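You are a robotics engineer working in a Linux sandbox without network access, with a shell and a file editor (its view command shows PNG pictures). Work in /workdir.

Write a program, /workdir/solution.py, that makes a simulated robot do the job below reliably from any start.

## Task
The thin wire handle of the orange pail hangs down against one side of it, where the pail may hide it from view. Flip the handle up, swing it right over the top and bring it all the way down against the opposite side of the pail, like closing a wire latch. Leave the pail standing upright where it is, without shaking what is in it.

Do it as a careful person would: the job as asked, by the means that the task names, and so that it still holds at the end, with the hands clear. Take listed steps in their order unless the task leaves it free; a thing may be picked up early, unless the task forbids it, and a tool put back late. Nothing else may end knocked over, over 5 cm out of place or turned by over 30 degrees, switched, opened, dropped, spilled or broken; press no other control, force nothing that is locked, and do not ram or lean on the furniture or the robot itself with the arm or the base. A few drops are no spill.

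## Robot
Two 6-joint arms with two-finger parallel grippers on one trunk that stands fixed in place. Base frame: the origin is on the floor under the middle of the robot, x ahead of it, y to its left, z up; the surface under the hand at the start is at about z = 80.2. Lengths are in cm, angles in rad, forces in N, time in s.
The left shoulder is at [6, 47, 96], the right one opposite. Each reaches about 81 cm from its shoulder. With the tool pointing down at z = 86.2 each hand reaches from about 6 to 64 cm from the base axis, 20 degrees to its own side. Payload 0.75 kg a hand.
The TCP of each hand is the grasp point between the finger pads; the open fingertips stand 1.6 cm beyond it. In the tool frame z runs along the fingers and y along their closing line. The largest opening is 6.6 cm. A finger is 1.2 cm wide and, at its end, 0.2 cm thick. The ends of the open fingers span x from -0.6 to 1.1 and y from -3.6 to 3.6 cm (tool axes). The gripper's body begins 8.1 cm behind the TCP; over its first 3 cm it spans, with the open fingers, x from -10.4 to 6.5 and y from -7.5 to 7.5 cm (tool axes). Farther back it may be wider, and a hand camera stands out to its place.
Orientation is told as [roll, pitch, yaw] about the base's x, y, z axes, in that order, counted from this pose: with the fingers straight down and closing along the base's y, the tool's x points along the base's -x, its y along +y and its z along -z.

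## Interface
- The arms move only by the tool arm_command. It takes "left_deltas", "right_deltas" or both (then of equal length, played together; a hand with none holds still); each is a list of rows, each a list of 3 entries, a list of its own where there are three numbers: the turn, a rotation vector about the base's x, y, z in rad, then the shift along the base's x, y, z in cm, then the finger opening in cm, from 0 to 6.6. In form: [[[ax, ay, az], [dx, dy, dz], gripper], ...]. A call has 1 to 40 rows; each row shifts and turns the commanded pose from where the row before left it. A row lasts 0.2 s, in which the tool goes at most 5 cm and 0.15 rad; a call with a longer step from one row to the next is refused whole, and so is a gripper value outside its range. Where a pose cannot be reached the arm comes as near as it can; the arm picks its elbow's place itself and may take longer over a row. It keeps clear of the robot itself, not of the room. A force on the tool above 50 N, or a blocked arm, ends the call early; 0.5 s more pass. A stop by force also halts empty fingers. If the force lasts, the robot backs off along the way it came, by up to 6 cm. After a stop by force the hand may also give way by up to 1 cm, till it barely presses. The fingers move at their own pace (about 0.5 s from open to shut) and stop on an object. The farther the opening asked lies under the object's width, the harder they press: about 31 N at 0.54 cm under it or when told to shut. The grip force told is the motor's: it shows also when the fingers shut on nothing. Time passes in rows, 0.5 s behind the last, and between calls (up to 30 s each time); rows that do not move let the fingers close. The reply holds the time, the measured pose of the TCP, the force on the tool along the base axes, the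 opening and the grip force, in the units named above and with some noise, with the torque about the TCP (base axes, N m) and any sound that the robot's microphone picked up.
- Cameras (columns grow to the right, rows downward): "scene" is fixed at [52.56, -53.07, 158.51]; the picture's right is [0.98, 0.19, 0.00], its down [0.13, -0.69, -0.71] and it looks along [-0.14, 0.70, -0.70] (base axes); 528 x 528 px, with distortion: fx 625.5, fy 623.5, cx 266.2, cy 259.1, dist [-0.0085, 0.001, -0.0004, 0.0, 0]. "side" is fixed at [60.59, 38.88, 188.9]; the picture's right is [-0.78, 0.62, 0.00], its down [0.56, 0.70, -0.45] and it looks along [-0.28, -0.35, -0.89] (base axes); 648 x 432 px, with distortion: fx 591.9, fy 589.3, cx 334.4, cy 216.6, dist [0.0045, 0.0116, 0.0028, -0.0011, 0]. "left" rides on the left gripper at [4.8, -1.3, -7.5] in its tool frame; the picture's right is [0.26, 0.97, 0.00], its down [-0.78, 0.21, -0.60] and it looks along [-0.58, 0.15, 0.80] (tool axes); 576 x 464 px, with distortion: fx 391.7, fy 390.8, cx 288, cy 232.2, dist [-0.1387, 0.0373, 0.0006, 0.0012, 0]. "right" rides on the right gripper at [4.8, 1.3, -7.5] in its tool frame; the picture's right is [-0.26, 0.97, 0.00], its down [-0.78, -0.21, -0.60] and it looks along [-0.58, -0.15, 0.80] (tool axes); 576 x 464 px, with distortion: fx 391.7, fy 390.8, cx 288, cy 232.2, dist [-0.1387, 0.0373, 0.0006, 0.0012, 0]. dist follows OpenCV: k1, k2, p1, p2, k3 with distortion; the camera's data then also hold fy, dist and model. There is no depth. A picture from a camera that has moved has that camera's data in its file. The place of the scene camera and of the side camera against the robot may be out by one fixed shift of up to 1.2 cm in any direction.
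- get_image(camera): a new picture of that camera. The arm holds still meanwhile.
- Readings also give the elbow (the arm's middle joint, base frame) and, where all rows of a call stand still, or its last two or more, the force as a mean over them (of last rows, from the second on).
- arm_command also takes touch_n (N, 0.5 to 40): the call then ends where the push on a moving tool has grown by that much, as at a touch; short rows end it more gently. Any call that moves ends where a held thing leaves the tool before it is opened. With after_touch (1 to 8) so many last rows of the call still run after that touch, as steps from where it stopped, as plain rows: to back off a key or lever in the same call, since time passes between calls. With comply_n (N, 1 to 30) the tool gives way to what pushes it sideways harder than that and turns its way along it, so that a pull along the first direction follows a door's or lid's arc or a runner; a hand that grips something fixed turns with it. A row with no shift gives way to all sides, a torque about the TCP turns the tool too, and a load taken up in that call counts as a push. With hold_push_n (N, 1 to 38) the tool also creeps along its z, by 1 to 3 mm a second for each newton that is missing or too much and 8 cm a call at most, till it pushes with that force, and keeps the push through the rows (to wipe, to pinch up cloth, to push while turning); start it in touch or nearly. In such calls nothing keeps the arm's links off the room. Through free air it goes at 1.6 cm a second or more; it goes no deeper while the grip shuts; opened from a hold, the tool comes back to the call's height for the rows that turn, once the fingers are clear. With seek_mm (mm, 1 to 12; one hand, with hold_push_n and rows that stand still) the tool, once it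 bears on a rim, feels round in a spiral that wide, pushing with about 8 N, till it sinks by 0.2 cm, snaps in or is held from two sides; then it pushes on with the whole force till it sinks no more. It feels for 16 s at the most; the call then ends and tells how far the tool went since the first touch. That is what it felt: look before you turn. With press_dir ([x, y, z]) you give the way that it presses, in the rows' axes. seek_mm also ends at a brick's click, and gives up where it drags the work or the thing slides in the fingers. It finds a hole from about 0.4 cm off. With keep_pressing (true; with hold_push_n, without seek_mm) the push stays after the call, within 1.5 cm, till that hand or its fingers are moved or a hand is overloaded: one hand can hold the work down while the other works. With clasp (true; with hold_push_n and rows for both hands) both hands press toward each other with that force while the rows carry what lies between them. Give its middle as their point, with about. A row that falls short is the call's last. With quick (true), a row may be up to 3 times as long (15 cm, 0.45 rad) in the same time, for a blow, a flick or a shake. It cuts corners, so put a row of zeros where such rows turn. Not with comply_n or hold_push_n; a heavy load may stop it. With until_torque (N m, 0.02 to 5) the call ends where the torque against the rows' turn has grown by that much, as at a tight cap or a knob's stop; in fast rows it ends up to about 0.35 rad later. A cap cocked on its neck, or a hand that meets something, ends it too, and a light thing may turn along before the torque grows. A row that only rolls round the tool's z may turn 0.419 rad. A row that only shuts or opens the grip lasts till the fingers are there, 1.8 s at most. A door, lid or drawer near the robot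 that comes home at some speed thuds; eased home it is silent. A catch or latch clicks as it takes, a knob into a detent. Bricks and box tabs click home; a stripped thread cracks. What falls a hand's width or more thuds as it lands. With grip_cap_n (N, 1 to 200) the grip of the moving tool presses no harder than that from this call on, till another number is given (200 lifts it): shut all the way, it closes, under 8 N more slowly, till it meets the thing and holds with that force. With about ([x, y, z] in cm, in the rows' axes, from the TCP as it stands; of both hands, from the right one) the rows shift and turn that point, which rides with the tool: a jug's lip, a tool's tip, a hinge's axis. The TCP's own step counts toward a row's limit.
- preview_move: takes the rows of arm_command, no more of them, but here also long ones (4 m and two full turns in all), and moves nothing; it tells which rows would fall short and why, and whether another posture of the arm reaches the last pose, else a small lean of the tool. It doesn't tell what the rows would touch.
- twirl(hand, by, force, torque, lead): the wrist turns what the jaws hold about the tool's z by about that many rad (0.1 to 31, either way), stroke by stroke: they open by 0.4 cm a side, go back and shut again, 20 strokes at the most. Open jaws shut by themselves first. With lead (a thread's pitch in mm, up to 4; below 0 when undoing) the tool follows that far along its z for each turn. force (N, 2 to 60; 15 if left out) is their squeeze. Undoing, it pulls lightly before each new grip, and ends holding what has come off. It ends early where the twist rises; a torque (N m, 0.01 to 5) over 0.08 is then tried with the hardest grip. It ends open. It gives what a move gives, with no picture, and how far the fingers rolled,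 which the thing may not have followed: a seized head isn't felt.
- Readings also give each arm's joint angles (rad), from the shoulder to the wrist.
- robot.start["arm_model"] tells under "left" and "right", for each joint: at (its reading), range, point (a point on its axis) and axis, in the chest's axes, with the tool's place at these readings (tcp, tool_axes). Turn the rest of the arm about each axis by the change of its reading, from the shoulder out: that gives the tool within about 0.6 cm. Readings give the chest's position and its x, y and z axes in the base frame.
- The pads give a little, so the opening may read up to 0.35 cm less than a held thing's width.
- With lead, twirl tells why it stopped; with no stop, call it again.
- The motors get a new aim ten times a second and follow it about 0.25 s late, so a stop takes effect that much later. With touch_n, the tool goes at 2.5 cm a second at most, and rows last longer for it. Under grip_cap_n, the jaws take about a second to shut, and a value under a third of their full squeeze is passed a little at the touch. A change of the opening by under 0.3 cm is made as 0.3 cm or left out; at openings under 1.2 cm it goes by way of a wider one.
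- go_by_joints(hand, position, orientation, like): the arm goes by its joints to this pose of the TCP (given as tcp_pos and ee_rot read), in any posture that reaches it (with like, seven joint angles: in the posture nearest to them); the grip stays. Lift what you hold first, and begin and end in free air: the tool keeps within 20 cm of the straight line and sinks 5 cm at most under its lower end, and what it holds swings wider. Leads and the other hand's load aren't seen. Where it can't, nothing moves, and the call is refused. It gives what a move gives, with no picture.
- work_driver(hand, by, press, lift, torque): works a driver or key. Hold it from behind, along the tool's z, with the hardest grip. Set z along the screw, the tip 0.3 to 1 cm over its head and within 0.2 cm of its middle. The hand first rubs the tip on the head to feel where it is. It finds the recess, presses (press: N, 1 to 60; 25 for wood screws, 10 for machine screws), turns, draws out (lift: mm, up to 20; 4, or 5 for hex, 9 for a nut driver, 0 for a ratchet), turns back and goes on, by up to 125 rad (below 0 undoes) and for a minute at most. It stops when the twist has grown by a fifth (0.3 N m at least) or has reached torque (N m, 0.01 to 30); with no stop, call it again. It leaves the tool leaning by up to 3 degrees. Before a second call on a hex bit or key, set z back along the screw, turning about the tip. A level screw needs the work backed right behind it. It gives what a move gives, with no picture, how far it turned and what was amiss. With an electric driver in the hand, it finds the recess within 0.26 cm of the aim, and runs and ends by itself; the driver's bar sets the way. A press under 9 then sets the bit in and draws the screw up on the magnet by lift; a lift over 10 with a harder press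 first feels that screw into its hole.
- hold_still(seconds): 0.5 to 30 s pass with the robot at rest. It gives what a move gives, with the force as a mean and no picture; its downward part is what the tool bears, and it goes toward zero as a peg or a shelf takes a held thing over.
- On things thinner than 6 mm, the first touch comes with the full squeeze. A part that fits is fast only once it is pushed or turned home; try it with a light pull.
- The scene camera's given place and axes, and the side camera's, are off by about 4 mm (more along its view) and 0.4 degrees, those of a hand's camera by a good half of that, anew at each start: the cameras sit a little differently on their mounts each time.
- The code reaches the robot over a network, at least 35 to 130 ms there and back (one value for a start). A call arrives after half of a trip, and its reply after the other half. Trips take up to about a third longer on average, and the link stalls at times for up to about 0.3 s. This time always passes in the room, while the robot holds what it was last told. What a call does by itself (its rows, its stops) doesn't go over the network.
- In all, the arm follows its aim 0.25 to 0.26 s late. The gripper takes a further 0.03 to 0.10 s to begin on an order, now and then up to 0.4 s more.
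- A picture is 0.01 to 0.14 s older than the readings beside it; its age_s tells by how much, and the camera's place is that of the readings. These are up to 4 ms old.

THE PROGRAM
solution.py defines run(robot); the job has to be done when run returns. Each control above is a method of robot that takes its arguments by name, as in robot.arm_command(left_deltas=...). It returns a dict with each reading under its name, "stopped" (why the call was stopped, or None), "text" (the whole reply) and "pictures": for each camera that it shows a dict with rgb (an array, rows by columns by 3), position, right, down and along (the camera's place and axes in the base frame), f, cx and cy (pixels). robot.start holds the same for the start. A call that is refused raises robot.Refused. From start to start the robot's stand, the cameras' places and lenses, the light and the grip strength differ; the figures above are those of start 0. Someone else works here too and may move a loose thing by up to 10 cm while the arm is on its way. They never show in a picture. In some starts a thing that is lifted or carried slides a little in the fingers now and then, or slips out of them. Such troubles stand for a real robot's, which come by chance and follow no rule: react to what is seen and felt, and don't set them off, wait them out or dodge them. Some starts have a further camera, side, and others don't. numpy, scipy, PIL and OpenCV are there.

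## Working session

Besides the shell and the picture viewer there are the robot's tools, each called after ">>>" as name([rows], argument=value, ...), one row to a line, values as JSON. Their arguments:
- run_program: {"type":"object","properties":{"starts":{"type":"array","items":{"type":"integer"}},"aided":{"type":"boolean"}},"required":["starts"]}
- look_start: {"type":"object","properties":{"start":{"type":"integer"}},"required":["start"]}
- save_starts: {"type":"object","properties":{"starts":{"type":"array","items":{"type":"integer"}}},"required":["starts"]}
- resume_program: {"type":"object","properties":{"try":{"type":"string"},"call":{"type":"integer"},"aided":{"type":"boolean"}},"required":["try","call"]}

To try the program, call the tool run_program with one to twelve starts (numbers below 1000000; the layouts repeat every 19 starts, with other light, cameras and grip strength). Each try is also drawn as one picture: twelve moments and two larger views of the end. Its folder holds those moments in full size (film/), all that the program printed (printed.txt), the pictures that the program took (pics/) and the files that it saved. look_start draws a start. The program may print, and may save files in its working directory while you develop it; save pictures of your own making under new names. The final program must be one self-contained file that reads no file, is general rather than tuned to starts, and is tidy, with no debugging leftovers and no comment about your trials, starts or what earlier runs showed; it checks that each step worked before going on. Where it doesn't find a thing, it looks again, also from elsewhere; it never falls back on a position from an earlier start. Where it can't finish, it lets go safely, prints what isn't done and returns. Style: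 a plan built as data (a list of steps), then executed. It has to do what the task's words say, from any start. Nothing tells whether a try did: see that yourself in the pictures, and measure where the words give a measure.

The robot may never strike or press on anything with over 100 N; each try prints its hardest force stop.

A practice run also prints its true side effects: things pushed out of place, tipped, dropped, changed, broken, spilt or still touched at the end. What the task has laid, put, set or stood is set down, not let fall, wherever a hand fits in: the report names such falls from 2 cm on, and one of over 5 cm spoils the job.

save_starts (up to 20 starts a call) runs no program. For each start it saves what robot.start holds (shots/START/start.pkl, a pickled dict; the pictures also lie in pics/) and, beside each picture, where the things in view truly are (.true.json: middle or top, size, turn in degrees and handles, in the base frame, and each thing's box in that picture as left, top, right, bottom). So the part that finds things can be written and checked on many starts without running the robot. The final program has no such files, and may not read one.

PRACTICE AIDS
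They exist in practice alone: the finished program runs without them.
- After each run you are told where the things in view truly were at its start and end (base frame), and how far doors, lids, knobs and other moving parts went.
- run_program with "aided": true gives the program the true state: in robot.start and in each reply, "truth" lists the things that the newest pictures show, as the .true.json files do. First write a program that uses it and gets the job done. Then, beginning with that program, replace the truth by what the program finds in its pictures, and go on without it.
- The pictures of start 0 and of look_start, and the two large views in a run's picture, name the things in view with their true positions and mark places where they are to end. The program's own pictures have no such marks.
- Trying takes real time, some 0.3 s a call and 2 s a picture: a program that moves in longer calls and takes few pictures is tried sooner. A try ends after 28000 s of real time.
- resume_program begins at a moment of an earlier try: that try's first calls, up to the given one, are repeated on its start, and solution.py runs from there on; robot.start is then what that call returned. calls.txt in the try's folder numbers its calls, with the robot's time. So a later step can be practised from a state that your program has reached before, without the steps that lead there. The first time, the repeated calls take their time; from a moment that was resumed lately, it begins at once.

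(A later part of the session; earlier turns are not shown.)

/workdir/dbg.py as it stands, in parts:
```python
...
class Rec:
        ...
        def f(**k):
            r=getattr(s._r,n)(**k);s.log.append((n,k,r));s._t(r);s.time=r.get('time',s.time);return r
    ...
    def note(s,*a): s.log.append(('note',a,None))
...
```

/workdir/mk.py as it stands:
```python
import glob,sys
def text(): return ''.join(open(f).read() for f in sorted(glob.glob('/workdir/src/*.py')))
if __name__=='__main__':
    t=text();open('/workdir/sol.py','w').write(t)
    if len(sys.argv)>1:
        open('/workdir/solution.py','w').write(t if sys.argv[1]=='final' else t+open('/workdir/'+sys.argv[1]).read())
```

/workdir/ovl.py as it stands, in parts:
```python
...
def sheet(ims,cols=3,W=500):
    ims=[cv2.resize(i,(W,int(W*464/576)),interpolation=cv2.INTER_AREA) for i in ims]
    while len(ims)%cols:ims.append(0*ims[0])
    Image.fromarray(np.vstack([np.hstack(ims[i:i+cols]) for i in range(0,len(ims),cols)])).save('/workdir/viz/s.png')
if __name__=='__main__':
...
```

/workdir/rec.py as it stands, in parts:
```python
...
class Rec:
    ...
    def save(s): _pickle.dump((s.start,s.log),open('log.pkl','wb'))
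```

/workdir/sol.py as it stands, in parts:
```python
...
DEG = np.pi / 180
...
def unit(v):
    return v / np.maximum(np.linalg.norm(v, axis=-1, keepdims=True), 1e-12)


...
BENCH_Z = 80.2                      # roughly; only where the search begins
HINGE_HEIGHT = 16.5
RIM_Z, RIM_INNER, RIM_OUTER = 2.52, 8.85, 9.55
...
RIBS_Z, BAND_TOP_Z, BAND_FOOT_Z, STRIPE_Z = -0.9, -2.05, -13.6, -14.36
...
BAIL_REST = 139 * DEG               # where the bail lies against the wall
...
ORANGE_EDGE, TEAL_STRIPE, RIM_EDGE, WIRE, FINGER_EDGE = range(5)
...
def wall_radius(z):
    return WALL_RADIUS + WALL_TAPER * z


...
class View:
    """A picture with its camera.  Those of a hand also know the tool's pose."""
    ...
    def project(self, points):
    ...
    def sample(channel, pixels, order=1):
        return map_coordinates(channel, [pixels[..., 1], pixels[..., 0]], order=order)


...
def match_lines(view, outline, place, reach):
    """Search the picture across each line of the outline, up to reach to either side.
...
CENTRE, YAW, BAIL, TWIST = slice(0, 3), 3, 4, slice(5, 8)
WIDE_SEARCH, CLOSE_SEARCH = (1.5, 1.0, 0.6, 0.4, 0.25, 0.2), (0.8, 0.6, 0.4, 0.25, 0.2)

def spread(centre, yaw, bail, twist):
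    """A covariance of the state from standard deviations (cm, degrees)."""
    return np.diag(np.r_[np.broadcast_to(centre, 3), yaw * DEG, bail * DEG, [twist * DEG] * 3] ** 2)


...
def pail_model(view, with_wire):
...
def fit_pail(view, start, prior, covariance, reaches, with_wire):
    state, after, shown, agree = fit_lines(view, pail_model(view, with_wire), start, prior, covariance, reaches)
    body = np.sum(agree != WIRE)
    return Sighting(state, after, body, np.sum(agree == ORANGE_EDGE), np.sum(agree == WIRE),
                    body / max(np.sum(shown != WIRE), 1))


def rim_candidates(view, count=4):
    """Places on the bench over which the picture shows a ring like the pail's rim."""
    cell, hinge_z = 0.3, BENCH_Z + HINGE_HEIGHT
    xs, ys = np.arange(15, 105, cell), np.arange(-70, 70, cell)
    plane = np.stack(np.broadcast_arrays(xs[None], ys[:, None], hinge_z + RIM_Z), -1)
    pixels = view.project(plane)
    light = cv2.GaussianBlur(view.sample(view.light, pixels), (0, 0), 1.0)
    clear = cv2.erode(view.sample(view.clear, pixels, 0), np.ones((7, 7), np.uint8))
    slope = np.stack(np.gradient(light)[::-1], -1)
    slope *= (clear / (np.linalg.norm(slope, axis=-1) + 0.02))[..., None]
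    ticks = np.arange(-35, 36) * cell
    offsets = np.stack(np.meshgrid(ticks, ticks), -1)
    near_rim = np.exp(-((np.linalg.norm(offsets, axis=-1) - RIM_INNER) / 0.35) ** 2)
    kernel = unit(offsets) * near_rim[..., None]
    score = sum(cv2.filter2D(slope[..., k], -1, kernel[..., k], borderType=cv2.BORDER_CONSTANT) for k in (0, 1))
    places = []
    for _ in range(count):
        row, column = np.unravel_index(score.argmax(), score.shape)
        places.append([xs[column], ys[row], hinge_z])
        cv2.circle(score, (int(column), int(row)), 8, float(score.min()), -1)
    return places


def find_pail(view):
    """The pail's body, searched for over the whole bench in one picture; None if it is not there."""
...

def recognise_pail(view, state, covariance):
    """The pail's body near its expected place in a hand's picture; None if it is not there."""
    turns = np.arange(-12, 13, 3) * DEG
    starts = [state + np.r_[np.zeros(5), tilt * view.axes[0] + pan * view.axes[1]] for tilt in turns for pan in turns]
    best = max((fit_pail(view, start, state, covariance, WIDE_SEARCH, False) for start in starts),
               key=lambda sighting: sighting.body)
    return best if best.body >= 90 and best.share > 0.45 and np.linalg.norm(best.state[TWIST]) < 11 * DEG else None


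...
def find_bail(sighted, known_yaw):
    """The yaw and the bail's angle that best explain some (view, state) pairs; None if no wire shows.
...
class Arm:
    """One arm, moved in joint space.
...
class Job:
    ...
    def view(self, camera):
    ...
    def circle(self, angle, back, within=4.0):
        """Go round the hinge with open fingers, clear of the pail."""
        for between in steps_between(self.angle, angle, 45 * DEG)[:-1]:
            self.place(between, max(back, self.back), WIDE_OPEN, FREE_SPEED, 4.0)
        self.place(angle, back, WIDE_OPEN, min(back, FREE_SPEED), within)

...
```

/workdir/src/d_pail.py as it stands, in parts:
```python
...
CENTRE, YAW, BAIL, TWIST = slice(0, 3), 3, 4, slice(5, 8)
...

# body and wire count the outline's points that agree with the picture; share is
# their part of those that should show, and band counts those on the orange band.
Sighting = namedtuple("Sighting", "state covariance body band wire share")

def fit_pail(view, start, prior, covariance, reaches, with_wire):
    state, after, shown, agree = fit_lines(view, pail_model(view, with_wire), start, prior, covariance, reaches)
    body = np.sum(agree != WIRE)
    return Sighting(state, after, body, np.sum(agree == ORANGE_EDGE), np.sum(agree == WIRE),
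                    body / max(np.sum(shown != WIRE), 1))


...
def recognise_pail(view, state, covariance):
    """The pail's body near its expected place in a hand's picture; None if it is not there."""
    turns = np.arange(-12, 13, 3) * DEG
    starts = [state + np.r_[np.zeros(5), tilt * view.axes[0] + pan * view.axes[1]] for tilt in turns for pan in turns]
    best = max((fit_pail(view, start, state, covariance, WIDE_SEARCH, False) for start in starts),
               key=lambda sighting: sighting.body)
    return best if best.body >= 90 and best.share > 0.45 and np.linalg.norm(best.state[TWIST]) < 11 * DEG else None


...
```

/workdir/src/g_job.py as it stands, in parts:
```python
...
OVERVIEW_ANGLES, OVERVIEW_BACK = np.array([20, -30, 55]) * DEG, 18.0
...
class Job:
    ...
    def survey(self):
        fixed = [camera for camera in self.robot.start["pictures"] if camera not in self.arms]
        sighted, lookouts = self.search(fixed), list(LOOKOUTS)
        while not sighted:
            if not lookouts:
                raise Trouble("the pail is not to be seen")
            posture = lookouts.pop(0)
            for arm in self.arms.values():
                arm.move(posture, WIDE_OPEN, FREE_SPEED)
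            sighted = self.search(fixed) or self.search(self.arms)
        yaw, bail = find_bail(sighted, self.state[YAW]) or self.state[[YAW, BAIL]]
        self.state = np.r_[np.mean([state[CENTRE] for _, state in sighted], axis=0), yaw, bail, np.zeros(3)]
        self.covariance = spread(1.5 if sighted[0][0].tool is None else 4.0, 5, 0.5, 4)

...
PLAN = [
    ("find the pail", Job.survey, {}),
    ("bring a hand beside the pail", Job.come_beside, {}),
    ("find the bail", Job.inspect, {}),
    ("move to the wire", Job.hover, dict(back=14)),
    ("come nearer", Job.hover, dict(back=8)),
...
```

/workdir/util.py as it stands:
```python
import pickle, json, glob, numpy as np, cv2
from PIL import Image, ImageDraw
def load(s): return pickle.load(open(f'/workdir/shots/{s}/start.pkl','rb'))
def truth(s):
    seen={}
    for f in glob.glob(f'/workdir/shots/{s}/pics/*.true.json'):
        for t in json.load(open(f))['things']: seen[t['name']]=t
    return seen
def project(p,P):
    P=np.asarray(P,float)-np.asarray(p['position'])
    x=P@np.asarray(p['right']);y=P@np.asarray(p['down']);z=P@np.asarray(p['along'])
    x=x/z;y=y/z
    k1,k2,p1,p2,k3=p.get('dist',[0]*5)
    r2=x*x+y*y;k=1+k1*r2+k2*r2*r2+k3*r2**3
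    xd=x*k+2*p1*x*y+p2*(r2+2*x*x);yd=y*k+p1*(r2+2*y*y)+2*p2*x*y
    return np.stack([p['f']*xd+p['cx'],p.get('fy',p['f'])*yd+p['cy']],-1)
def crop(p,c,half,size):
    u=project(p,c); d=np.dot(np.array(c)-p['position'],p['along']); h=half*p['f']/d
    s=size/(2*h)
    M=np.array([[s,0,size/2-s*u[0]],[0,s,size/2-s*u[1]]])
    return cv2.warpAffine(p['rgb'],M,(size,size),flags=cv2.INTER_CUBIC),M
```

```bash
cd /workdir && grep -n "LEAST_WIRE\|LAST_ANGLE" src/g_job.py && cat > t11.py <<'E'
import sys,os,time,numpy as np
from util import load,truth
from sol import *
from multiprocessing import Pool
np.set_printoptions(precision=1,suppress=True,linewidth=200)
def one(s):
    st=load(s);tr=truth(s);b=tr.get('wire bail');piv=np.array(b['pivot']) if b else np.zeros(3);yaw=np.degrees(np.arctan2(b['axis'][0],-b['axis'][1])) if b else 0
    out=f'{s:>7} L{int(s)%19:<2} true {piv} yaw {yaw:5.1f} now {b and b["now"]}';sighted=[]
    for c in('scene','side'):
        if c not in st['pictures']:out+=f' | {c} absent';continue
        v=View(st['pictures'][c]);f=find_pail(v)
        if f is None:out+=f' | {c} NONE';continue
        sighted.append((v,f.state));out+=f' | {c} {f.body:3d} {f.share:.2f} e{f.state[:3]-piv}'
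    r=find_bail(sighted,0) if sighted else None
    r1=find_bail(sighted[:1],0) if sighted else None
    return out+f' | bail {r and np.array(r)/DEG} first-only {r1 and np.array(r1)/DEG}'
if __name__=='__main__':
    S=sorted(os.listdir('shots'),key=lambda s:(int(s)%19,int(s)))
    with Pool(4) as p:
        for l in p.imap(one,S):print(l)
E
nproc; time python3 t11.py
```

```text
10:LAST_ANGLE = BAIL_REST + 2 * DEG                            # the finger just leaves the resting wire
11:LEAST_WIRE_POINTS = 9
77:        return sighting.wire >= LEAST_WIRE_POINTS and abs(self.state[BAIL] - bail) < (1 + 2 * doubt) * DEG
173:            self.swing(self.way * min((angle + further) * DEG, LAST_ANGLE))
177:            self.swing(np.sign(self.angle) * LAST_ANGLE)    # sets it down if it is still there after all
2
      0 L0  true [56.7 -8.7 96.7] yaw  -4.6 now -139.0 | scene 170 0.66 e[-0.2 -0.2  0.9] | side 151 0.66 e[-1.5 -0.9 -0. ] | bail [ -4. 139.] first-only [ -6. 139.]
   5016 L0  true [56.7 -8.7 96.7] yaw  -4.6 now -139.0 | scene 139 0.66 e[ 0.4 -0.5  1.2] | side 149 0.64 e[-0.  -0.4 -0.1] | bail [ -4. 139.] first-only [ -8. 139.]
 777005 L0  true [56.7 -8.7 96.7] yaw  -4.6 now -139.0 | scene 135 0.64 e[-0.3 -0.2  0.7] | side 136 0.71 e[ 0.9 -0.2  0.2] | bail [ -2. 139.] first-only [ -2. 139.]
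      1 L1  true [ 59.4 -18.5  96.9] yaw  -6.9 now -139.0 | scene 138 0.72 e[-0.9 -0.5  0.2] | side 150 0.64 e[-0.  -0.9 -0.2] | bail [ -8. 139.] first-only [-10. 139.]
   5017 L1  true [ 59.4 -18.5  96.9] yaw  -6.9 now -139.0 | scene 135 0.63 e[-0.5  0.5  0.7] | side 120 0.80 e[-0.2  0.3  0.2] | bail [ -4. 139.] first-only [-16. 139.]
 777006 L1  true [ 59.4 -18.5  96.9] yaw  -6.9 now -139.0 | scene 131 0.61 e[-0.9  0.2 -0.1] | side 127 0.64 e[ 0.1 -0.6 -0.3] | bail [ -8. 139.] first-only [-12. 139.]
      2 L2  true [54.7  9.4 97.2] yaw   4.6 now -139.0 | scene 163 0.58 e[-0.2 -0.3 -0.1] | side 116 0.69 e[ 0.  -0.5 -0.3] | bail [  4. 139.] first-only [  4. 139.]
   5018 L2  true [54.7  9.4 97.2] yaw   4.6 now -139.0 | scene 163 0.56 e[ 0.9 -1.2 -0.1] | side 119 0.82 e[ 0.6 -0.3 -0.2] | bail [  8. 139.] first-only None
 777007 L2  true [54.7  9.4 97.2] yaw   4.6 now -139.0 | scene 132 0.62 e[-1.8 -0.8  0.3] | side 156 0.76 e[-0.3  0.6  0.1] | bail [  2. 139.] first-only [  0. 139.]
      3 L3  true [53.   7.2 95.6] yaw   0.0 now -139.0 | scene 125 0.58 e[ 0.4  0.1 -0.1] | side 131 0.64 e[0.2 1.1 0.1] | bail [  2. 139.] first-only [  2. 139.]
   5000 L3  true [53.   7.2 95.6] yaw   0.0 now -139.0 | scene 138 0.62 e[-0.7 -0.7  1.2] | side 140 0.71 e[-0.1 -0.8 -0.3] | bail [  2. 139.] first-only [  2. 139.]
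   5019 L3  true [53.   7.2 95.6] yaw   0.0 now -139.0 | scene 152 0.67 e[-0.9  0.4  1.2] | side 167 0.72 e[0.3 1.  0.6] | bail [  0. 139.] first-only [  2. 139.]
 777008 L3  true [53.   7.2 95.6] yaw   0.0 now -139.0 | scene 173 0.63 e[-0.3  0.1 -0.2] | side 168 0.73 e[ 0.8  0.4 -0.3] | bail [  0. 139.] first-only [  0. 139.]
      4 L4  true [57.1 14.5 96.5] yaw   6.9 now -139.0 | scene 131 0.58 e[-1.7  0.2  0.1] | side 125 0.61 e[-1.   0.1  0.3] | bail [  8. 139.] first-only [ 10. 139.]
   5001 L4  true [57.1 14.5 96.5] yaw   6.9 now -139.0 | scene 140 0.64 e[-0.4 -0.7 -0.5] | side 122 0.59 e[-0.7 -0.4 -0.5] | bail [  4. 139.] first-only [ 12. 139.]
 777009 L4  true [57.1 14.5 96.5] yaw   6.9 now -139.0 | scene 136 0.64 e[-0.6  0.3  0.2] | side 161 0.73 e[-0.7  0.3  0.3] | bail [  6. 139.] first-only [  8. 139.]
      5 L5  true [52.1  8.9 95.8] yaw  -1.7 now -139.0 | scene 159 0.70 e[-0.6 -0.7  0.7] | side 140 0.72 e[ 0.4 -0.9  0.5] | bail [ -2. 139.] first-only [  0. 139.]
   5002 L5  true [52.1  8.9 95.8] yaw  -1.7 now -139.0 | scene 145 0.64 e[-0.2  0.1 -0.4] | side 118 0.63 e[ 0.1 -0.   0.4] | bail [  2. 139.] first-only [  2. 139.]
 777010 L5  true [52.1  8.9 95.8] yaw  -1.7 now -139.0 | scene 148 0.78 e[ 0.4 -0.8  0.2] | side 138 0.70 e[ 0.2 -0.2 -0.1] | bail [ -4. 139.] first-only [  4. 139.]
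      6 L6  true [58.2 11.3 96.2] yaw  -3.4 now -139.0 | scene 145 0.66 e[-0.3  0.   0.1] | side 120 0.80 e[-0.8  0.   0.2] | bail [ -2. 139.] first-only [  0. 139.]
   5003 L6  true [58.2 11.3 96.2] yaw  -3.4 now -139.0 | scene 146 0.68 e[-0.9  0.9  0.2] | side 118 0.72 e[-0.  -0.  -0.3] | bail [  0. 139.] first-only [  0. 139.]
 777011 L6  true [58.2 11.3 96.2] yaw  -3.4 now -139.0 | scene 145 0.76 e[-0.8 -0.8  0.3] | side 172 0.73 e[-0.3 -0.1 -0.8] | bail [ -4. 139.] first-only [  0. 139.]
      7 L7  true [55.4 -7.4 95.9] yaw  -2.3 now -139.0 | scene NONE | side 134 0.66 e[ 0.5 -0.2 -0. ] | bail [  4. 139.] first-only [  4. 139.]
   5004 L7  true [55.4 -7.4 95.9] yaw  -2.3 now -139.0 | scene 110 0.92 e[-0.  -0.4  1.6] | side absent | bail [0. 6.] first-only [0. 6.]
 777012 L7  true [55.4 -7.4 95.9] yaw  -2.3 now -139.0 | scene 115 0.60 e[0.4 0.3 0.2] | side 114 0.56 e[ 0.3 -0.1 -0.3] | bail [ -4. 139.] first-only [ -6. 139.]
      8 L8  true [50.8 -0.9 96.6] yaw   0.6 now -139.0 | scene 201 0.72 e[ 0.3 -1.1  0.3] | side 120 1.00 e[0.7 0.4 0.2] | bail [  0. 139.] first-only [  0. 139.]
   5005 L8  true [50.8 -0.9 96.6] yaw   0.6 now -139.0 | scene 160 0.58 e[-0.3  0.1  0.4] | side 134 0.60 e[-0.3 -0.4 -0.1] | bail [  0. 139.] first-only [  2. 139.]
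 777013 L8  true [50.8 -0.9 96.6] yaw   0.6 now -139.0 | scene 177 0.64 e[-0.6  1.2  0.2] | side 121 0.69 e[-0.8  0.  -0.2] | bail [  0. 139.] first-only [  0. 139.]
      9 L9  true [ 56.9 -13.   97.3] yaw  -4.0 now -139.0 | scene 146 0.66 e[-0.3 -0.6  1.4] | side 156 0.66 e[-0.8 -0.3  0.2] | bail [ -4. 139.] first-only [  0. 139.]
   5006 L9  true [ 56.9 -13.   97.3] yaw  -4.0 now -139.0 | scene 137 0.67 e[0.1 0.6 0.4] | side 131 0.68 e[0.  0.4 0.5] | bail [ -8. 139.] first-only [ -8. 139.]
 777014 L9  true [ 56.9 -13.   97.3] yaw  -4.0 now -139.0 | scene 146 0.65 e[ 1.3 -0.5  0.8] | side 119 0.99 e[ 0.5 -0.3  0.4] | bail [ -4. 139.] first-only [ -6. 139.]
     10 L10 true [54.3  8.1 96.3] yaw   4.0 now -139.0 | scene 151 0.74 e[ 0.9 -0.9  0.5] | side 160 0.77 e[-0.4 -0.6  0.4] | bail [  6. 139.] first-only [ 10. 139.]
   5007 L10 true [54.3  8.1 96.3] yaw   4.0 now -139.0 | scene 191 0.68 e[ 1.2 -1.8  1.1] | side 147 0.79 e[-0.4 -0.5  0.1] | bail [  4. 139.] first-only [  4. 139.]
 777015 L10 true [54.3  8.1 96.3] yaw   4.0 now -139.0 | scene 196 0.70 e[-0.5  0.4  0.5] | side 111 0.75 e[-0.1 -0.3  0.2] | bail [  4. 139.] first-only [  4. 139.]
     11 L11 true [ 58.1 -16.9  97.4] yaw  -6.3 now -139.0 | scene 140 0.61 e[ 0.4  0.8 -0.6] | side 134 0.65 e[ 0.4  0.1 -0.2] | bail [ -8. 139.] first-only [ -8. 139.]
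   5008 L11 true [ 58.1 -16.9  97.4] yaw  -6.3 now -139.0 | scene 111 0.52 e[0.2 1.  0.6] | side 132 0.69 e[0.8 0.4 0.3] | bail [ -4. 139.] first-only [ -6. 139.]
 777016 L11 true [ 58.1 -16.9  97.4] yaw  -6.3 now -139.0 | scene 144 0.67 e[-0.4  0.3  0.4] | side 149 0.66 e[ 0.7 -0.1 -0.2] | bail [ -6. 139.] first-only [-10. 139.]
     12 L12 true [55.5 -8.8 96.5] yaw  -2.9 now -139.0 | scene 172 0.65 e[-1.   1.3  1. ] | side 130 0.83 e[-0.4  0.6 -0. ] | bail [ -4. 139.] first-only [ -2. 139.]
   5009 L12 true [55.5 -8.8 96.5] yaw  -2.9 now -139.0 | scene 204 0.74 e[0.  0.2 0.5] | side 130 0.65 e[-0.1  0.2 -0.6] | bail [ -2. 139.] first-only [ -2. 139.]
 777017 L12 true [55.5 -8.8 96.5] yaw  -2.9 now -139.0 | scene 132 0.61 e[0.1 0.  0.5] | side 120 0.76 e[-0.   0.3 -0.4] | bail [ -2. 139.] first-only [ -6. 139.]
     13 L13 true [49.1 -1.1 97.2] yaw   0.0 now -139.0 | scene 204 0.73 e[-0.3  1.   0.6] | side 133 0.64 e[-0.2 -0.2  0.1] | bail [  0. 139.] first-only [  0. 139.]
   5010 L13 true [49.1 -1.1 97.2] yaw   0.0 now -139.0 | scene 189 0.66 e[1.3 0.7 0.2] | side 156 0.73 e[1.2 0.4 0. ] | bail [  0. 139.] first-only [  0. 139.]
 777018 L13 true [49.1 -1.1 97.2] yaw   0.0 now -139.0 | scene 164 0.69 e[0.5 0.3 0.9] | side 120 1.00 e[-0.6  0.5  0.7] | bail [  0. 139.] first-only [  2. 139.]
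     14 L14 true [ 57.8 -14.3  95.6] yaw  -5.1 now -139.0 | scene 136 0.68 e[-0.4  0.8  0.5] | side 133 0.64 e[0.6 0.4 0. ] | bail [ -8. 139.] first-only [ -8. 139.]
   5011 L14 true [ 57.8 -14.3  95.6] yaw  -5.1 now -139.0 | scene 140 0.66 e[-0.4  0.1  0.1] | side NONE | bail [ -8. 139.] first-only [ -8. 139.]
 777000 L14 true [ 57.8 -14.3  95.6] yaw  -5.1 now -139.0 | scene 141 0.61 e[-0.5  0.2 -0.1] | side 151 0.79 e[ 0.1 -0.3  0.2] | bail [ -4. 139.] first-only [ -6. 139.]
 777019 L14 true [ 57.8 -14.3  95.6] yaw  -5.1 now -139.0 | scene 130 0.57 e[-0.5  1.2  0. ] | side NONE | bail [ -6. 139.] first-only [ -6. 139.]
     15 L15 true [57.   7.7 95.8] yaw   3.4 now -139.0 | scene NONE | side 164 0.73 e[ 0.6 -0.2 -0.2] | bail [  4. 139.] first-only [  4. 139.]
   5012 L15 true [57.   7.7 95.8] yaw   3.4 now -139.0 | scene 164 0.69 e[-0.   0.8  0.6] | side 141 0.73 e[0.1 1.2 0.2] | bail [  2. 139.] first-only [  4. 139.]
 777001 L15 true [57.   7.7 95.8] yaw   3.4 now -139.0 | scene 135 0.65 e[ 0.7 -0.4  0.2] | side 145 0.76 e[0.2 0.3 0.2] | bail [ -2. 139.] first-only [  6. 139.]
     16 L16 true [ 58.4 -15.8  96.3] yaw  -5.8 now -139.0 | scene 135 0.68 e[ 0.3  1.2 -0.2] | side 149 0.64 e[ 0.4  0.3 -0.7] | bail [ -6. 139.] first-only [-12. 139.]
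   5013 L16 true [ 58.4 -15.8  96.3] yaw  -5.8 now -139.0 | scene NONE | side NONE | bail None first-only None
 777002 L16 true [ 58.4 -15.8  96.3] yaw  -5.8 now -139.0 | scene 134 0.64 e[-0.3  0.   1.2] | side 119 0.68 e[-0.3 -0.4  0.3] | bail [ -8. 139.] first-only [ -8. 139.]
     17 L17 true [56.6  7.3 95.9] yaw   3.4 now -139.0 | scene 152 0.65 e[-0.  -1.3 -0.2] | side 120 0.63 e[-0.2 -0.6  0.2] | bail [  4. 139.] first-only [  4. 139.]
   5014 L17 true [56.6  7.3 95.9] yaw   3.4 now -139.0 | scene 155 0.67 e[-0.9 -0.7  0.4] | side 156 0.74 e[-0.5 -0.1  0.5] | bail [  2. 139.] first-only [  4. 139.]
 777003 L17 true [56.6  7.3 95.9] yaw   3.4 now -139.0 | scene 157 0.74 e[1.  0.4 0.5] | side 167 0.73 e[ 0.3 -0.1  0.6] | bail [  4. 139.] first-only [  8. 139.]
     18 L18 true [ 57.4 -15.7  96.6] yaw  -6.3 now -139.0 | scene 132 0.62 e[-1.1 -0.3 -0.2] | side 122 0.67 e[-0.1 -1.  -0.3] | bail [ -8. 139.] first-only [-10. 139.]
   5015 L18 true [ 57.4 -15.7  96.6] yaw  -6.3 now -139.0 | scene 163 0.57 e[ 0.5 -0.5  0.2] | side 102 0.52 e[-0.4 -0.2 -0.2] | bail [ -6. 139.] first-only [ -6. 139.]
 777004 L18 true [ 57.4 -15.7  96.6] yaw  -6.3 now -139.0 | scene 178 0.64 e[ 1.5 -0.2 -0.7] | side 122 0.71 e[ 0.7 -0.1  0.7] | bail [ -8. 139.] first-only [ -8. 139.]
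real	0m32.165s
user	1m0.003s
sys	0m0.843s
```

```bash
cd /workdir && cat > t12.py <<'E'
import sys,numpy as np,cv2
from PIL import Image
from util import load,truth,crop
from sol import *
np.set_printoptions(precision=2,suppress=True,linewidth=200)
ims=[];ov=[]
for a in sys.argv[1:]:
    s,c=a.split(':');st=load(s);b=truth(s)['wire bail'];piv=np.array(b['pivot']);p=st['pictures'][c];v=View(p)
    im,M=crop(p,piv-[0,0,6],20,320);ims.append(im.copy())
    print(a,'cands',[np.round(np.array(x)-piv,1).tolist() for x in rim_candidates(v)])
    state=np.r_[piv,0,BAIL_REST,0,0,0]
    f=fit_pail(v,state,state,spread([4,4,1.5],1,1,4),(1.2,.8,.5,.3),False);print('   from truth',f.body,f.band,round(f.share,2),f.state[:3]-piv)
    o,place=pail_model(v,False)(f.state);m=match_lines(v,o,lambda q:place(f.state,q),0.25)
    for q,sh,fo in zip(v.project(place(f.state,o.points)),m.shown,m.found):
        q=M@np.r_[q,1];cv2.circle(im,(int(q[0]*16),int(q[1]*16)),20,(0,255,0) if fo else(255,0,255),-1,cv2.LINE_AA,4)
    cv2.putText(im,a,(4,16),0,.55,(255,255,0),1,cv2.LINE_AA);ov.append(im)
Image.fromarray(np.vstack([np.hstack(ims),np.hstack(ov)])).save('viz/s.png')
E
python3 t12.py 5013:scene 5013:side 5011:side 777019:side 15:scene 5004:scene
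```

```text
5013:scene cands [[-9.2, -7.7, 0.4], [-10.4, 3.4, 0.4], [-1.4, 8.5, 0.4], [-9.5, 16.0, 0.4]]
   from truth 30 0 0.11 [-0.39 -0.3   0.35]
5013:side cands [[-4.4, 5.5, 0.4], [-0.2, -0.2, 0.4], [-6.8, 5.2, 0.4], [-24.2, -40.7, 0.4]]
   from truth 99 17 0.45 [ 0.22 -0.19  0.29]
5011:side cands [[-6.5, 1.6, 1.1], [-1.1, -0.2, 1.1], [-8.6, 0.4, 1.1], [-3.8, -1.1, 1.1]]
   from truth 93 0 0.43 [-0.54 -0.39  0.21]
777019:side cands [[-5.3, 1.0, 1.1], [-7.7, 0.4, 1.1], [-5.6, 3.4, 1.1], [13.6, 4.0, 1.1]]
   from truth 47 0 0.24 [-0.52  0.89 -0.32]
15:scene cands [[2.4, -32.1, 0.9], [27.9, -59.4, 0.9], [24.0, -60.6, 0.9], [7.5, -37.5, 0.9]]
   from truth 222 83 0.79 [ 0.58 -0.76 -0.47]
5004:scene cands [[0.1, -0.2, 0.8], [-2.9, -2.9, 0.8], [-5.0, -1.7, 0.8], [-2.6, -0.5, 0.8]]
   from truth 110 0 0.92 [-0.01 -0.4   1.6 ]
```

View /workdir/viz/s.png

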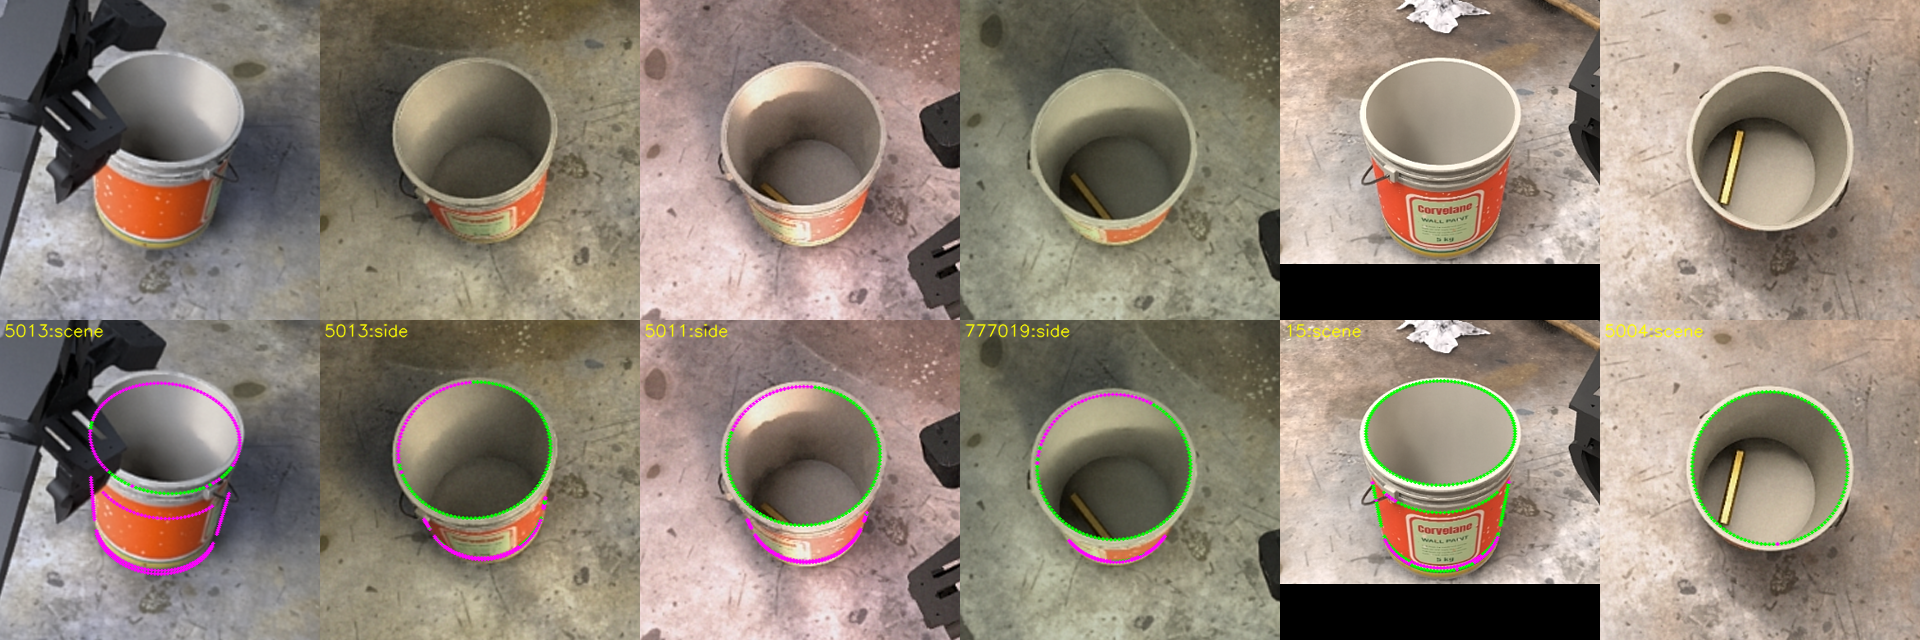

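```bash
cd /workdir && python3 - <<'E'
p='src/d_pail.py';s=open(p).read()
old=s[s.index("def rim_candidates"):s.index("def recognise_pail")]
new='''def ring_score(view, grid, radius, channel, least_slope):
    """For each point of a level grid, how clearly the channel rises outward across a ring round it."""
    pixels = view.project(grid)
    slope = np.stack(np.gradient(cv2.GaussianBlur(view.sample(channel, pixels), (0, 0), 1.0))[::-1], -1)
    clear = cv2.erode(view.sample(view.clear, pixels, 0), np.ones((7, 7), np.uint8))
    slope *= (clear / (np.linalg.norm(slope, axis=-1) + least_slope))[..., None]
    ticks = np.arange(-35, 36) * GRID_CELL
    offsets = np.stack(np.meshgrid(ticks, ticks), -1)
    kernel = unit(offsets) * np.exp(-((np.linalg.norm(offsets, axis=-1, keepdims=True) - radius) / 0.35) ** 2)
    return sum(cv2.filter2D(slope[..., k], -1, kernel[..., k], borderType=cv2.BORDER_CONSTANT) for k in (0, 1))


def likely_places(view, count=4):
    """Places of the hinge's middle at which the picture shows a rim, or the top of an orange band."""
    xs, ys = np.arange(15, 105, GRID_CELL), np.arange(-70, 70, GRID_CELL)
    grid = np.stack(np.broadcast_arrays(xs[None], ys[:, None], BENCH_Z + HINGE_HEIGHT), -1)
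    rim = ring_score(view, grid + RIM_Z * Z, RIM_INNER, view.light, 0.02)
    band = ring_score(view, grid + BAND_TOP_Z * Z, wall_radius(BAND_TOP_Z), view.warmth.clip(0.08, 0.25), 0.01)
    places = []
    for score in (rim, band, rim + 2 * band):
        for _ in range(count):
            row, column = np.unravel_index(score.argmax(), score.shape)
            places.append(grid[row, column])
            cv2.circle(score, (int(column), int(row)), 8, float(score.min()), -1)
    return places


def find_pail(view):
    """The pail's body, searched for over the whole bench in one picture; None if it is not there."""
    states = [np.r_[place, 0, BAIL_REST, 0, 0, 0] for place in likely_places(view)]
    best = max((fit_pail(view, state, state, spread([4, 4, 1.5], 1, 1, 4), (1.2, 0.8, 0.5, 0.3), False)
                for state in states), key=lambda sighting: sighting.body + sighting.band)
    return best if best.body >= 70 and best.share > 0.4 else None


'''
s=s.replace(old,new).replace("WIDE_SEARCH, CLOSE_SEARCH =","GRID_CELL = 0.3\nWIDE_SEARCH, CLOSE_SEARCH =")
open(p,'w').write(s)
E
python3 mk.py; cat > t13.py <<'E'
import sys,os,time,numpy as np
from util import load,truth
from sol import *
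from multiprocessing import Pool
np.set_printoptions(precision=1,suppress=True,linewidth=200)
def one(s):
    st=load(s);tr=truth(s);b=tr.get('wire bail');piv=np.array(b['pivot']);out=[]
    for c in('scene','side','left','right'):
        if c not in st['pictures']:continue
        if c in('left','right'):
            class R:start=st
            a=Arm(R,c);v=View(st['pictures'][c],a.tool,a.opening)
        else:v=View(st['pictures'][c])
        F=[]
        for p in likely_places(v):
            state=np.r_[p,0,BAIL_REST,0,0,0];F.append(fit_pail(v,state,state,spread([4,4,1.5],1,1,4),(1.2,.8,.5,.3),False))
        e=[np.linalg.norm(f.state[:3]-piv) for f in F];lim=3 if v.tool is None else 6
        good=[(f.body,f.band,round(f.share,2),k) for k,(f,d) in enumerate(zip(F,e)) if d<lim];bad=[(f.body,f.band,round(f.share,2),round(d,1)) for f,d in zip(F,e) if d>=lim]
        key=lambda t:t[0]+t[1]
        out.append((s,c,tuple(map(float,max(good,key=key))) if good else None,tuple(map(float,max(bad,key=key))) if bad else None,[t[3] for t in good if t[0]>=.9*max(good,key=key)[0]]))
    return out
if __name__=='__main__':
    S=sorted(os.listdir('shots'),key=lambda s:(int(s)%19,int(s)))
    with Pool(2) as p: R=sum(p.map(one,S),[])
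    for c in('scene','side','left','right'):
        r=[x for x in R if x[1]==c];print(c,len(r))
        for x in sorted(r,key=lambda x:x[2][0]+x[2][1] if x[2] else 0)[:8] if c in('scene','side') else [x for x in r if x[2]]:print('   weakest good',x)
        for x in sorted(r,key=lambda x:-(x[3][0]+x[3][1]) if x[3] else 0)[:5]:print('   strongest bad',x)
E
time python3 t13.py
```

```text
scene 59
   weakest good ('5004', 'scene', (110.0, 0.0, 0.92, 0.0), (41.0, 0.0, 0.34, 5.4), [0, 8])
   weakest good ('5008', 'scene', (111.0, 5.0, 0.52, 0.0), (35.0, 0.0, 0.18, 5.8), [0, 8])
   weakest good ('777012', 'scene', (115.0, 3.0, 0.6, 0.0), (34.0, 0.0, 0.12, 55.4), [0, 8])
   weakest good ('7', 'scene', (92.0, 28.0, 0.32, 2.0), (40.0, 0.0, 0.13, 50.0), [2, 8])
   weakest good ('3', 'scene', (125.0, 6.0, 0.58, 0.0), (35.0, 2.0, 0.17, 3.0), [0, 4, 8])
   weakest good ('777006', 'scene', (131.0, 11.0, 0.61, 0.0), (35.0, 0.0, 0.12, 65.8), [0, 7, 8])
   weakest good ('4', 'scene', (131.0, 11.0, 0.58, 0.0), (34.0, 0.0, 0.15, 4.0), [0, 4, 8])
   weakest good ('777007', 'scene', (132.0, 12.0, 0.62, 0.0), (25.0, 0.0, 0.13, 5.4), [0, 4, 8])
   strongest bad ('777004', 'scene', (178.0, 59.0, 0.64, 0.0), (52.0, 0.0, 0.19, 4.2), [0, 5, 8])
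   strongest bad ('0', 'scene', (170.0, 50.0, 0.66, 0.0), (35.0, 16.0, 0.11, 74.9), [0, 4, 8])
   strongest bad ('777000', 'scene', (141.0, 33.0, 0.61, 0.0), (42.0, 3.0, 0.13, 77.0), [0, 5, 8])
   strongest bad ('17', 'scene', (152.0, 32.0, 0.65, 1.0), (44.0, 0.0, 0.14, 77.6), [1, 4, 8])
   strongest bad ('15', 'scene', (222.0, 83.0, 0.79, 4.0), (43.0, 0.0, 0.14, 64.6), [4, 8])
side 58
   weakest good ('5011', 'side', (93.0, 0.0, 0.43, 1.0), (34.0, 0.0, 0.17, 7.0), [1, 4, 8])
   weakest good ('777019', 'side', (88.0, 7.0, 0.46, 4.0), (43.0, 0.0, 0.24, 5.2), [4, 9])
   weakest good ('777015', 'side', (111.0, 0.0, 0.75, 0.0), (32.0, 0.0, 0.27, 4.8), [0, 8])
   weakest good ('5015', 'side', (102.0, 10.0, 0.52, 1.0), (38.0, 0.0, 0.2, 5.4), [1, 5, 8])
   weakest good ('2', 'side', (116.0, 0.0, 0.69, 0.0), (25.0, 0.0, 0.21, 5.1), [0, 4, 8])
   weakest good ('5013', 'side', (99.0, 17.0, 0.45, 1.0), (38.0, 0.0, 0.18, 6.3), [1, 4, 8])
   weakest good ('5003', 'side', (118.0, 0.0, 0.72, 0.0), (19.0, 0.0, 0.16, 3.9), [0, 4, 8])
   weakest good ('5018', 'side', (119.0, 0.0, 0.82, 0.0), (30.0, 0.0, 0.11, 48.6), [0, 8])
   strongest bad ('777007', 'side', (156.0, 38.0, 0.76, 0.0), (43.0, 0.0, 0.23, 8.1), [0, 4, 8])
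   strongest bad ('777019', 'side', (88.0, 7.0, 0.46, 4.0), (43.0, 0.0, 0.24, 5.2), [4, 9])
   strongest bad ('4', 'side', (125.0, 5.0, 0.61, 0.0), (42.0, 0.0, 0.22, 3.5), [0, 4, 8])
   strongest bad ('777011', 'side', (172.0, 52.0, 0.73, 0.0), (42.0, 0.0, 0.19, 13.5), [0, 4, 8])
   strongest bad ('15', 'side', (164.0, 45.0, 0.73, 0.0), (41.0, 0.0, 0.2, 10.9), [0, 4, 8])
left 59
   weakest good ('777007', 'left', (76.0, 12.0, 0.49, 9.0), (33.0, 0.0, 0.11, 29.4), [4, 9])
   weakest good ('3', 'left', (34.0, 1.0, 0.26, 4.0), (39.0, 0.0, 0.13, 27.9), [4])
   weakest good ('5000', 'left', (52.0, 1.0, 0.42, 4.0), (37.0, 0.0, 0.12, 26.8), [4, 8])
   weakest good ('5019', 'left', (62.0, 4.0, 0.45, 0.0), (37.0, 0.0, 0.12, 27.7), [0, 4, 8])
   weakest good ('777008', 'left', (52.0, 0.0, 0.41, 1.0), (33.0, 0.0, 0.11, 27.7), [1, 4, 8])
   weakest good ('5001', 'left', (72.0, 13.0, 0.51, 4.0), (42.0, 0.0, 0.15, 18.6), [4])
   weakest good ('5', 'left', (76.0, 19.0, 0.46, 4.0), (37.0, 0.0, 0.12, 28.5), [4, 8])
   weakest good ('5002', 'left', (87.0, 19.0, 0.53, 4.0), (41.0, 0.0, 0.14, 28.0), [2, 4, 8])
   weakest good ('777010', 'left', (98.0, 30.0, 0.58, 0.0), (39.0, 0.0, 0.13, 30.2), [0, 4, 8])
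   weakest good ('6', 'left', (116.0, 36.0, 0.61, 4.0), (35.0, 0.0, 0.12, 22.5), [0, 4, 8])
   weakest good ('5003', 'left', (105.0, 30.0, 0.58, 7.0), (37.0, 0.0, 0.12, 23.0), [4, 7, 9])
   weakest good ('777011', 'left', (197.0, 75.0, 0.71, 4.0), (48.0, 0.0, 0.15, 21.5), [4, 8])
   weakest good ('10', 'left', (99.0, 24.0, 0.54, 8.0), (39.0, 0.0, 0.13, 26.4), [4, 8])
   weakest good ('5007', 'left', (88.0, 18.0, 0.5, 8.0), (41.0, 0.0, 0.13, 26.3), [4, 8])
   weakest good ('777015', 'left', (167.0, 63.0, 0.62, 8.0), (46.0, 0.0, 0.15, 24.6), [4, 8])
   weakest good ('15', 'left', (60.0, 1.0, 0.43, 0.0), (31.0, 0.0, 0.1, 24.6), [0, 4, 8])
   weakest good ('5012', 'left', (124.0, 37.0, 0.59, 7.0), (44.0, 0.0, 0.14, 22.3), [0, 4, 7, 8])
   weakest good ('777001', 'left', (67.0, 6.0, 0.46, 0.0), (47.0, 0.0, 0.15, 24.4), [0, 4, 8])
   weakest good ('17', 'left', (31.0, 7.0, 0.22, 4.0), (40.0, 0.0, 0.25, 6.0), [4, 8])
   weakest good ('5014', 'left', (35.0, 7.0, 0.27, 4.0), (39.0, 0.0, 0.14, 28.7), [4, 11])
   weakest good ('777003', 'left', (56.0, 19.0, 0.4, 8.0), (40.0, 0.0, 0.25, 6.3), [8])
   strongest bad ('777019', 'left', None, (39.0, 16.0, 0.14, 74.5), [])
   strongest bad ('5011', 'left', None, (45.0, 9.0, 0.16, 72.5), [])
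   strongest bad ('14', 'left', None, (44.0, 8.0, 0.15, 73.6), [])
   strongest bad ('5004', 'left', None, (51.0, 0.0, 0.17, 67.2), [])
   strongest bad ('777000', 'left', None, (42.0, 9.0, 0.15, 73.4), [])
right 59
   weakest good ('0', 'right', (164.0, 74.0, 0.79, 0.0), (30.0, 0.0, 0.1, 29.1), [0, 4, 8, 11])
   weakest good ('5016', 'right', (116.0, 54.0, 0.82, 0.0), (38.0, 0.0, 0.13, 32.0), [0, 4, 8])
   weakest good ('777005', 'right', (107.0, 51.0, 0.84, 1.0), (37.0, 0.0, 0.12, 31.5), [1, 5, 8])
   weakest good ('1', 'right', (118.0, 58.0, 0.81, 0.0), (41.0, 0.0, 0.14, 32.8), [0, 4, 8])
   weakest good ('5017', 'right', (164.0, 72.0, 0.73, 0.0), (36.0, 0.0, 0.12, 29.7), [0, 4, 8])
   weakest good ('777006', 'right', (121.0, 59.0, 0.81, 0.0), (38.0, 0.0, 0.12, 29.1), [0, 4, 8])
   weakest good ('7', 'right', (159.0, 72.0, 0.81, 0.0), (43.0, 0.0, 0.14, 23.9), [0, 4, 8])
   weakest good ('777012', 'right', (107.0, 50.0, 0.83, 1.0), (42.0, 0.0, 0.14, 29.7), [1, 5, 8])
   weakest good ('9', 'right', (106.0, 48.0, 0.82, 0.0), (38.0, 0.0, 0.13, 23.8), [0, 5, 8])
   weakest good ('5006', 'right', (163.0, 71.0, 0.78, 4.0), (99.0, 49.0, 0.48, 6.1), [4, 8])
   weakest good ('777014', 'right', (103.0, 48.0, 0.83, 0.0), (38.0, 0.0, 0.13, 24.1), [0, 5, 8])
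   weakest good ('11', 'right', (177.0, 78.0, 0.75, 0.0), (37.0, 0.0, 0.12, 20.4), [0, 4, 8])
   weakest good ('5008', 'right', (181.0, 80.0, 0.74, 11.0), (52.0, 16.0, 0.25, 6.8), [0, 4, 8, 11])
   weakest good ('777016', 'right', (123.0, 59.0, 0.83, 0.0), (35.0, 0.0, 0.11, 31.6), [0, 4, 8])
   weakest good ('12', 'right', (105.0, 65.0, 0.52, 4.0), (30.0, 0.0, 0.12, 24.4), [0, 4, 8])
   weakest good ('777017', 'right', (107.0, 64.0, 0.55, 8.0), (34.0, 0.0, 0.13, 24.3), [1, 4, 8])
   weakest good ('14', 'right', (134.0, 61.0, 0.81, 2.0), (40.0, 0.0, 0.14, 21.8), [2, 4, 8])
   weakest good ('5011', 'right', (112.0, 53.0, 0.62, 4.0), (40.0, 0.0, 0.13, 19.1), [4, 8])
   weakest good ('777000', 'right', (123.0, 59.0, 0.8, 10.0), (40.0, 0.0, 0.13, 32.5), [4, 10])
   weakest good ('777019', 'right', (112.0, 59.0, 0.72, 4.0), (37.0, 0.0, 0.13, 21.9), [4])
   weakest good ('16', 'right', (190.0, 70.0, 0.71, 0.0), (33.0, 0.0, 0.11, 31.3), [0, 4, 8])
   weakest good ('5013', 'right', (102.0, 61.0, 0.68, 4.0), (38.0, 0.0, 0.12, 31.6), [4, 9])
   weakest good ('777002', 'right', (169.0, 77.0, 0.74, 0.0), (31.0, 0.0, 0.1, 40.6), [0, 4, 8])
   weakest good ('18', 'right', (166.0, 74.0, 0.76, 0.0), (48.0, 0.0, 0.16, 24.6), [0, 4, 8])
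   weakest good ('5015', 'right', (147.0, 76.0, 0.73, 8.0), (44.0, 0.0, 0.14, 24.0), [4, 7, 8])
   weakest good ('777004', 'right', (165.0, 75.0, 0.78, 0.0), (32.0, 0.0, 0.11, 27.2), [0, 4, 8])
   strongest bad ('5006', 'right', (163.0, 71.0, 0.78, 4.0), (99.0, 49.0, 0.48, 6.1), [4, 8])
   strongest bad ('5008', 'right', (181.0, 80.0, 0.74, 11.0), (52.0, 16.0, 0.25, 6.8), [0, 4, 8, 11])
   strongest bad ('4', 'right', None, (51.0, 0.0, 0.17, 62.7), [])
   strongest bad ('5005', 'right', None, (51.0, 0.0, 0.18, 55.6), [])
   strongest bad ('777015', 'right', None, (51.0, 0.0, 0.17, 62.2), [])
real	0m53.188s
user	1m34.646s
sys	0m1.573s
```

```bash
cd /workdir && python3 - <<'E'
p='src/d_pail.py';s=open(p).read()
s=s.replace('''def likely_places(view, count=4):
    """Places of the hinge's middle at which the picture shows a rim, or the top of an orange band."""''','''def likely_places(view, count=8):
    """Places of the hinge's middle at which the picture shows a rim and the top of an orange band."""''')
s=s.replace('''    places = []
    for score in (rim, band, rim + 2 * band):
        for _ in range(count):
            row, column = np.unravel_index(score.argmax(), score.shape)
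            places.append(grid[row, column])
            cv2.circle(score, (int(column), int(row)), 8, float(score.min()), -1)
''','''    score, places = rim + 2 * band, []
    for _ in range(count):
        row, column = np.unravel_index(score.argmax(), score.shape)
        places.append(grid[row, column])
        cv2.circle(score, (int(column), int(row)), 6, float(score.min()), -1)
''')
s=s.replace("key=lambda sighting: sighting.body + sighting.band)\n    return best if best.body >= 70 and best.share > 0.4 else None","key=lambda sighting: sighting.body)\n    return best if best.body >= 70 else None")
s=s.replace('''# body and wire count the outline's points that agree with the picture; share is
# their part of those that should show, and band counts those on the orange band.
Sighting = namedtuple("Sighting", "state covariance body band wire share")''','''# body and wire count the outline's points that agree with the picture;
# share is the part that agrees of the body's points that should show.
Sighting = namedtuple("Sighting", "state covariance body wire share")''')
s=s.replace('''    return Sighting(state, after, body, np.sum(agree == ORANGE_EDGE), np.sum(agree == WIRE),
                    body / max(np.sum(shown != WIRE), 1))''','''    return Sighting(state, after, body, np.sum(agree == WIRE), body / max(np.sum(shown != WIRE), 1))''')
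open(p,'w').write(s)
p='src/g_job.py';s=open(p).read()
s=s.replace('''        yaw, bail = find_bail(sighted, self.state[YAW]) or self.state[[YAW, BAIL]]
        self.state = np.r_[np.mean([state[CENTRE] for _, state in sighted], axis=0), yaw, bail, np.zeros(3)]
''','''        self.state[CENTRE] = np.mean([state[CENTRE] for _, state in sighted], axis=0)
        self.state[TWIST] = 0
''')
open(p,'w').write(s)
open('dbg_ov.py','w').write(open('dbg.py').read()+'''
def _ov(job):
    for a in (20,55,90,-30):
        if a!=20:job.circle(a*DEG,OVERVIEW_BACK)
        v=job.view(job.grip.arm.name)
        _rec.note('ov',a,job.state.copy(),job.covariance.copy(),v.tool,v.opening,v.position)
    job.angle=None;job.done=True
PLAN[2:]=[('ov',_ov,{})]
''')
E
python3 mk.py dbg_ov.py; sed -i 's/f.body,f.band/f.body,0/g' t13.py; python3 t13.py | grep -A9 -E '^(scene|side)' | cut -c1-150
```

```text
scene 59
   weakest good ('7', 'scene', (92.0, 0.0, 0.32, 0.0), (40.0, 0.0, 0.13, 50.0), [0])
   weakest good ('5004', 'scene', (110.0, 0.0, 0.92, 0.0), (32.0, 0.0, 0.27, 6.1), [0])
   weakest good ('5008', 'scene', (111.0, 0.0, 0.52, 0.0), (35.0, 0.0, 0.18, 4.8), [0])
   weakest good ('777012', 'scene', (115.0, 0.0, 0.6, 0.0), (36.0, 0.0, 0.19, 3.5), [0])
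   weakest good ('3', 'scene', (125.0, 0.0, 0.58, 0.0), (32.0, 0.0, 0.11, 48.2), [0])
   weakest good ('5013', 'scene', (125.0, 0.0, 0.44, 1.0), (32.0, 0.0, 0.11, 14.5), [1])
   weakest good ('777019', 'scene', (130.0, 0.0, 0.57, 0.0), (37.0, 0.0, 0.12, 79.7), [0])
   weakest good ('777006', 'scene', (131.0, 0.0, 0.61, 0.0), (35.0, 0.0, 0.12, 65.9), [0])
   strongest bad ('777008', 'scene', (173.0, 0.0, 0.63, 0.0), (46.0, 0.0, 0.15, 41.6), [0])
--
side 58
   weakest good ('777019', 'side', (88.0, 0.0, 0.46, 2.0), (43.0, 0.0, 0.24, 5.2), [2])
   weakest good ('5011', 'side', (93.0, 0.0, 0.43, 0.0), (34.0, 0.0, 0.17, 7.0), [0])
   weakest good ('5013', 'side', (99.0, 0.0, 0.45, 0.0), (38.0, 0.0, 0.18, 6.3), [0])
   weakest good ('5015', 'side', (102.0, 0.0, 0.52, 0.0), (38.0, 0.0, 0.2, 5.4), [0])
   weakest good ('777015', 'side', (111.0, 0.0, 0.75, 0.0), (40.0, 0.0, 0.33, 5.1), [0])
   weakest good ('777012', 'side', (114.0, 0.0, 0.56, 0.0), (34.0, 0.0, 0.18, 4.8), [0])
   weakest good ('2', 'side', (116.0, 0.0, 0.69, 0.0), (52.0, 0.0, 0.34, 3.1), [0])
   weakest good ('5002', 'side', (118.0, 0.0, 0.63, 0.0), (33.0, 0.0, 0.27, 7.5), [0])
   strongest bad ('2', 'side', (116.0, 0.0, 0.69, 0.0), (52.0, 0.0, 0.34, 3.1), [0])
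```

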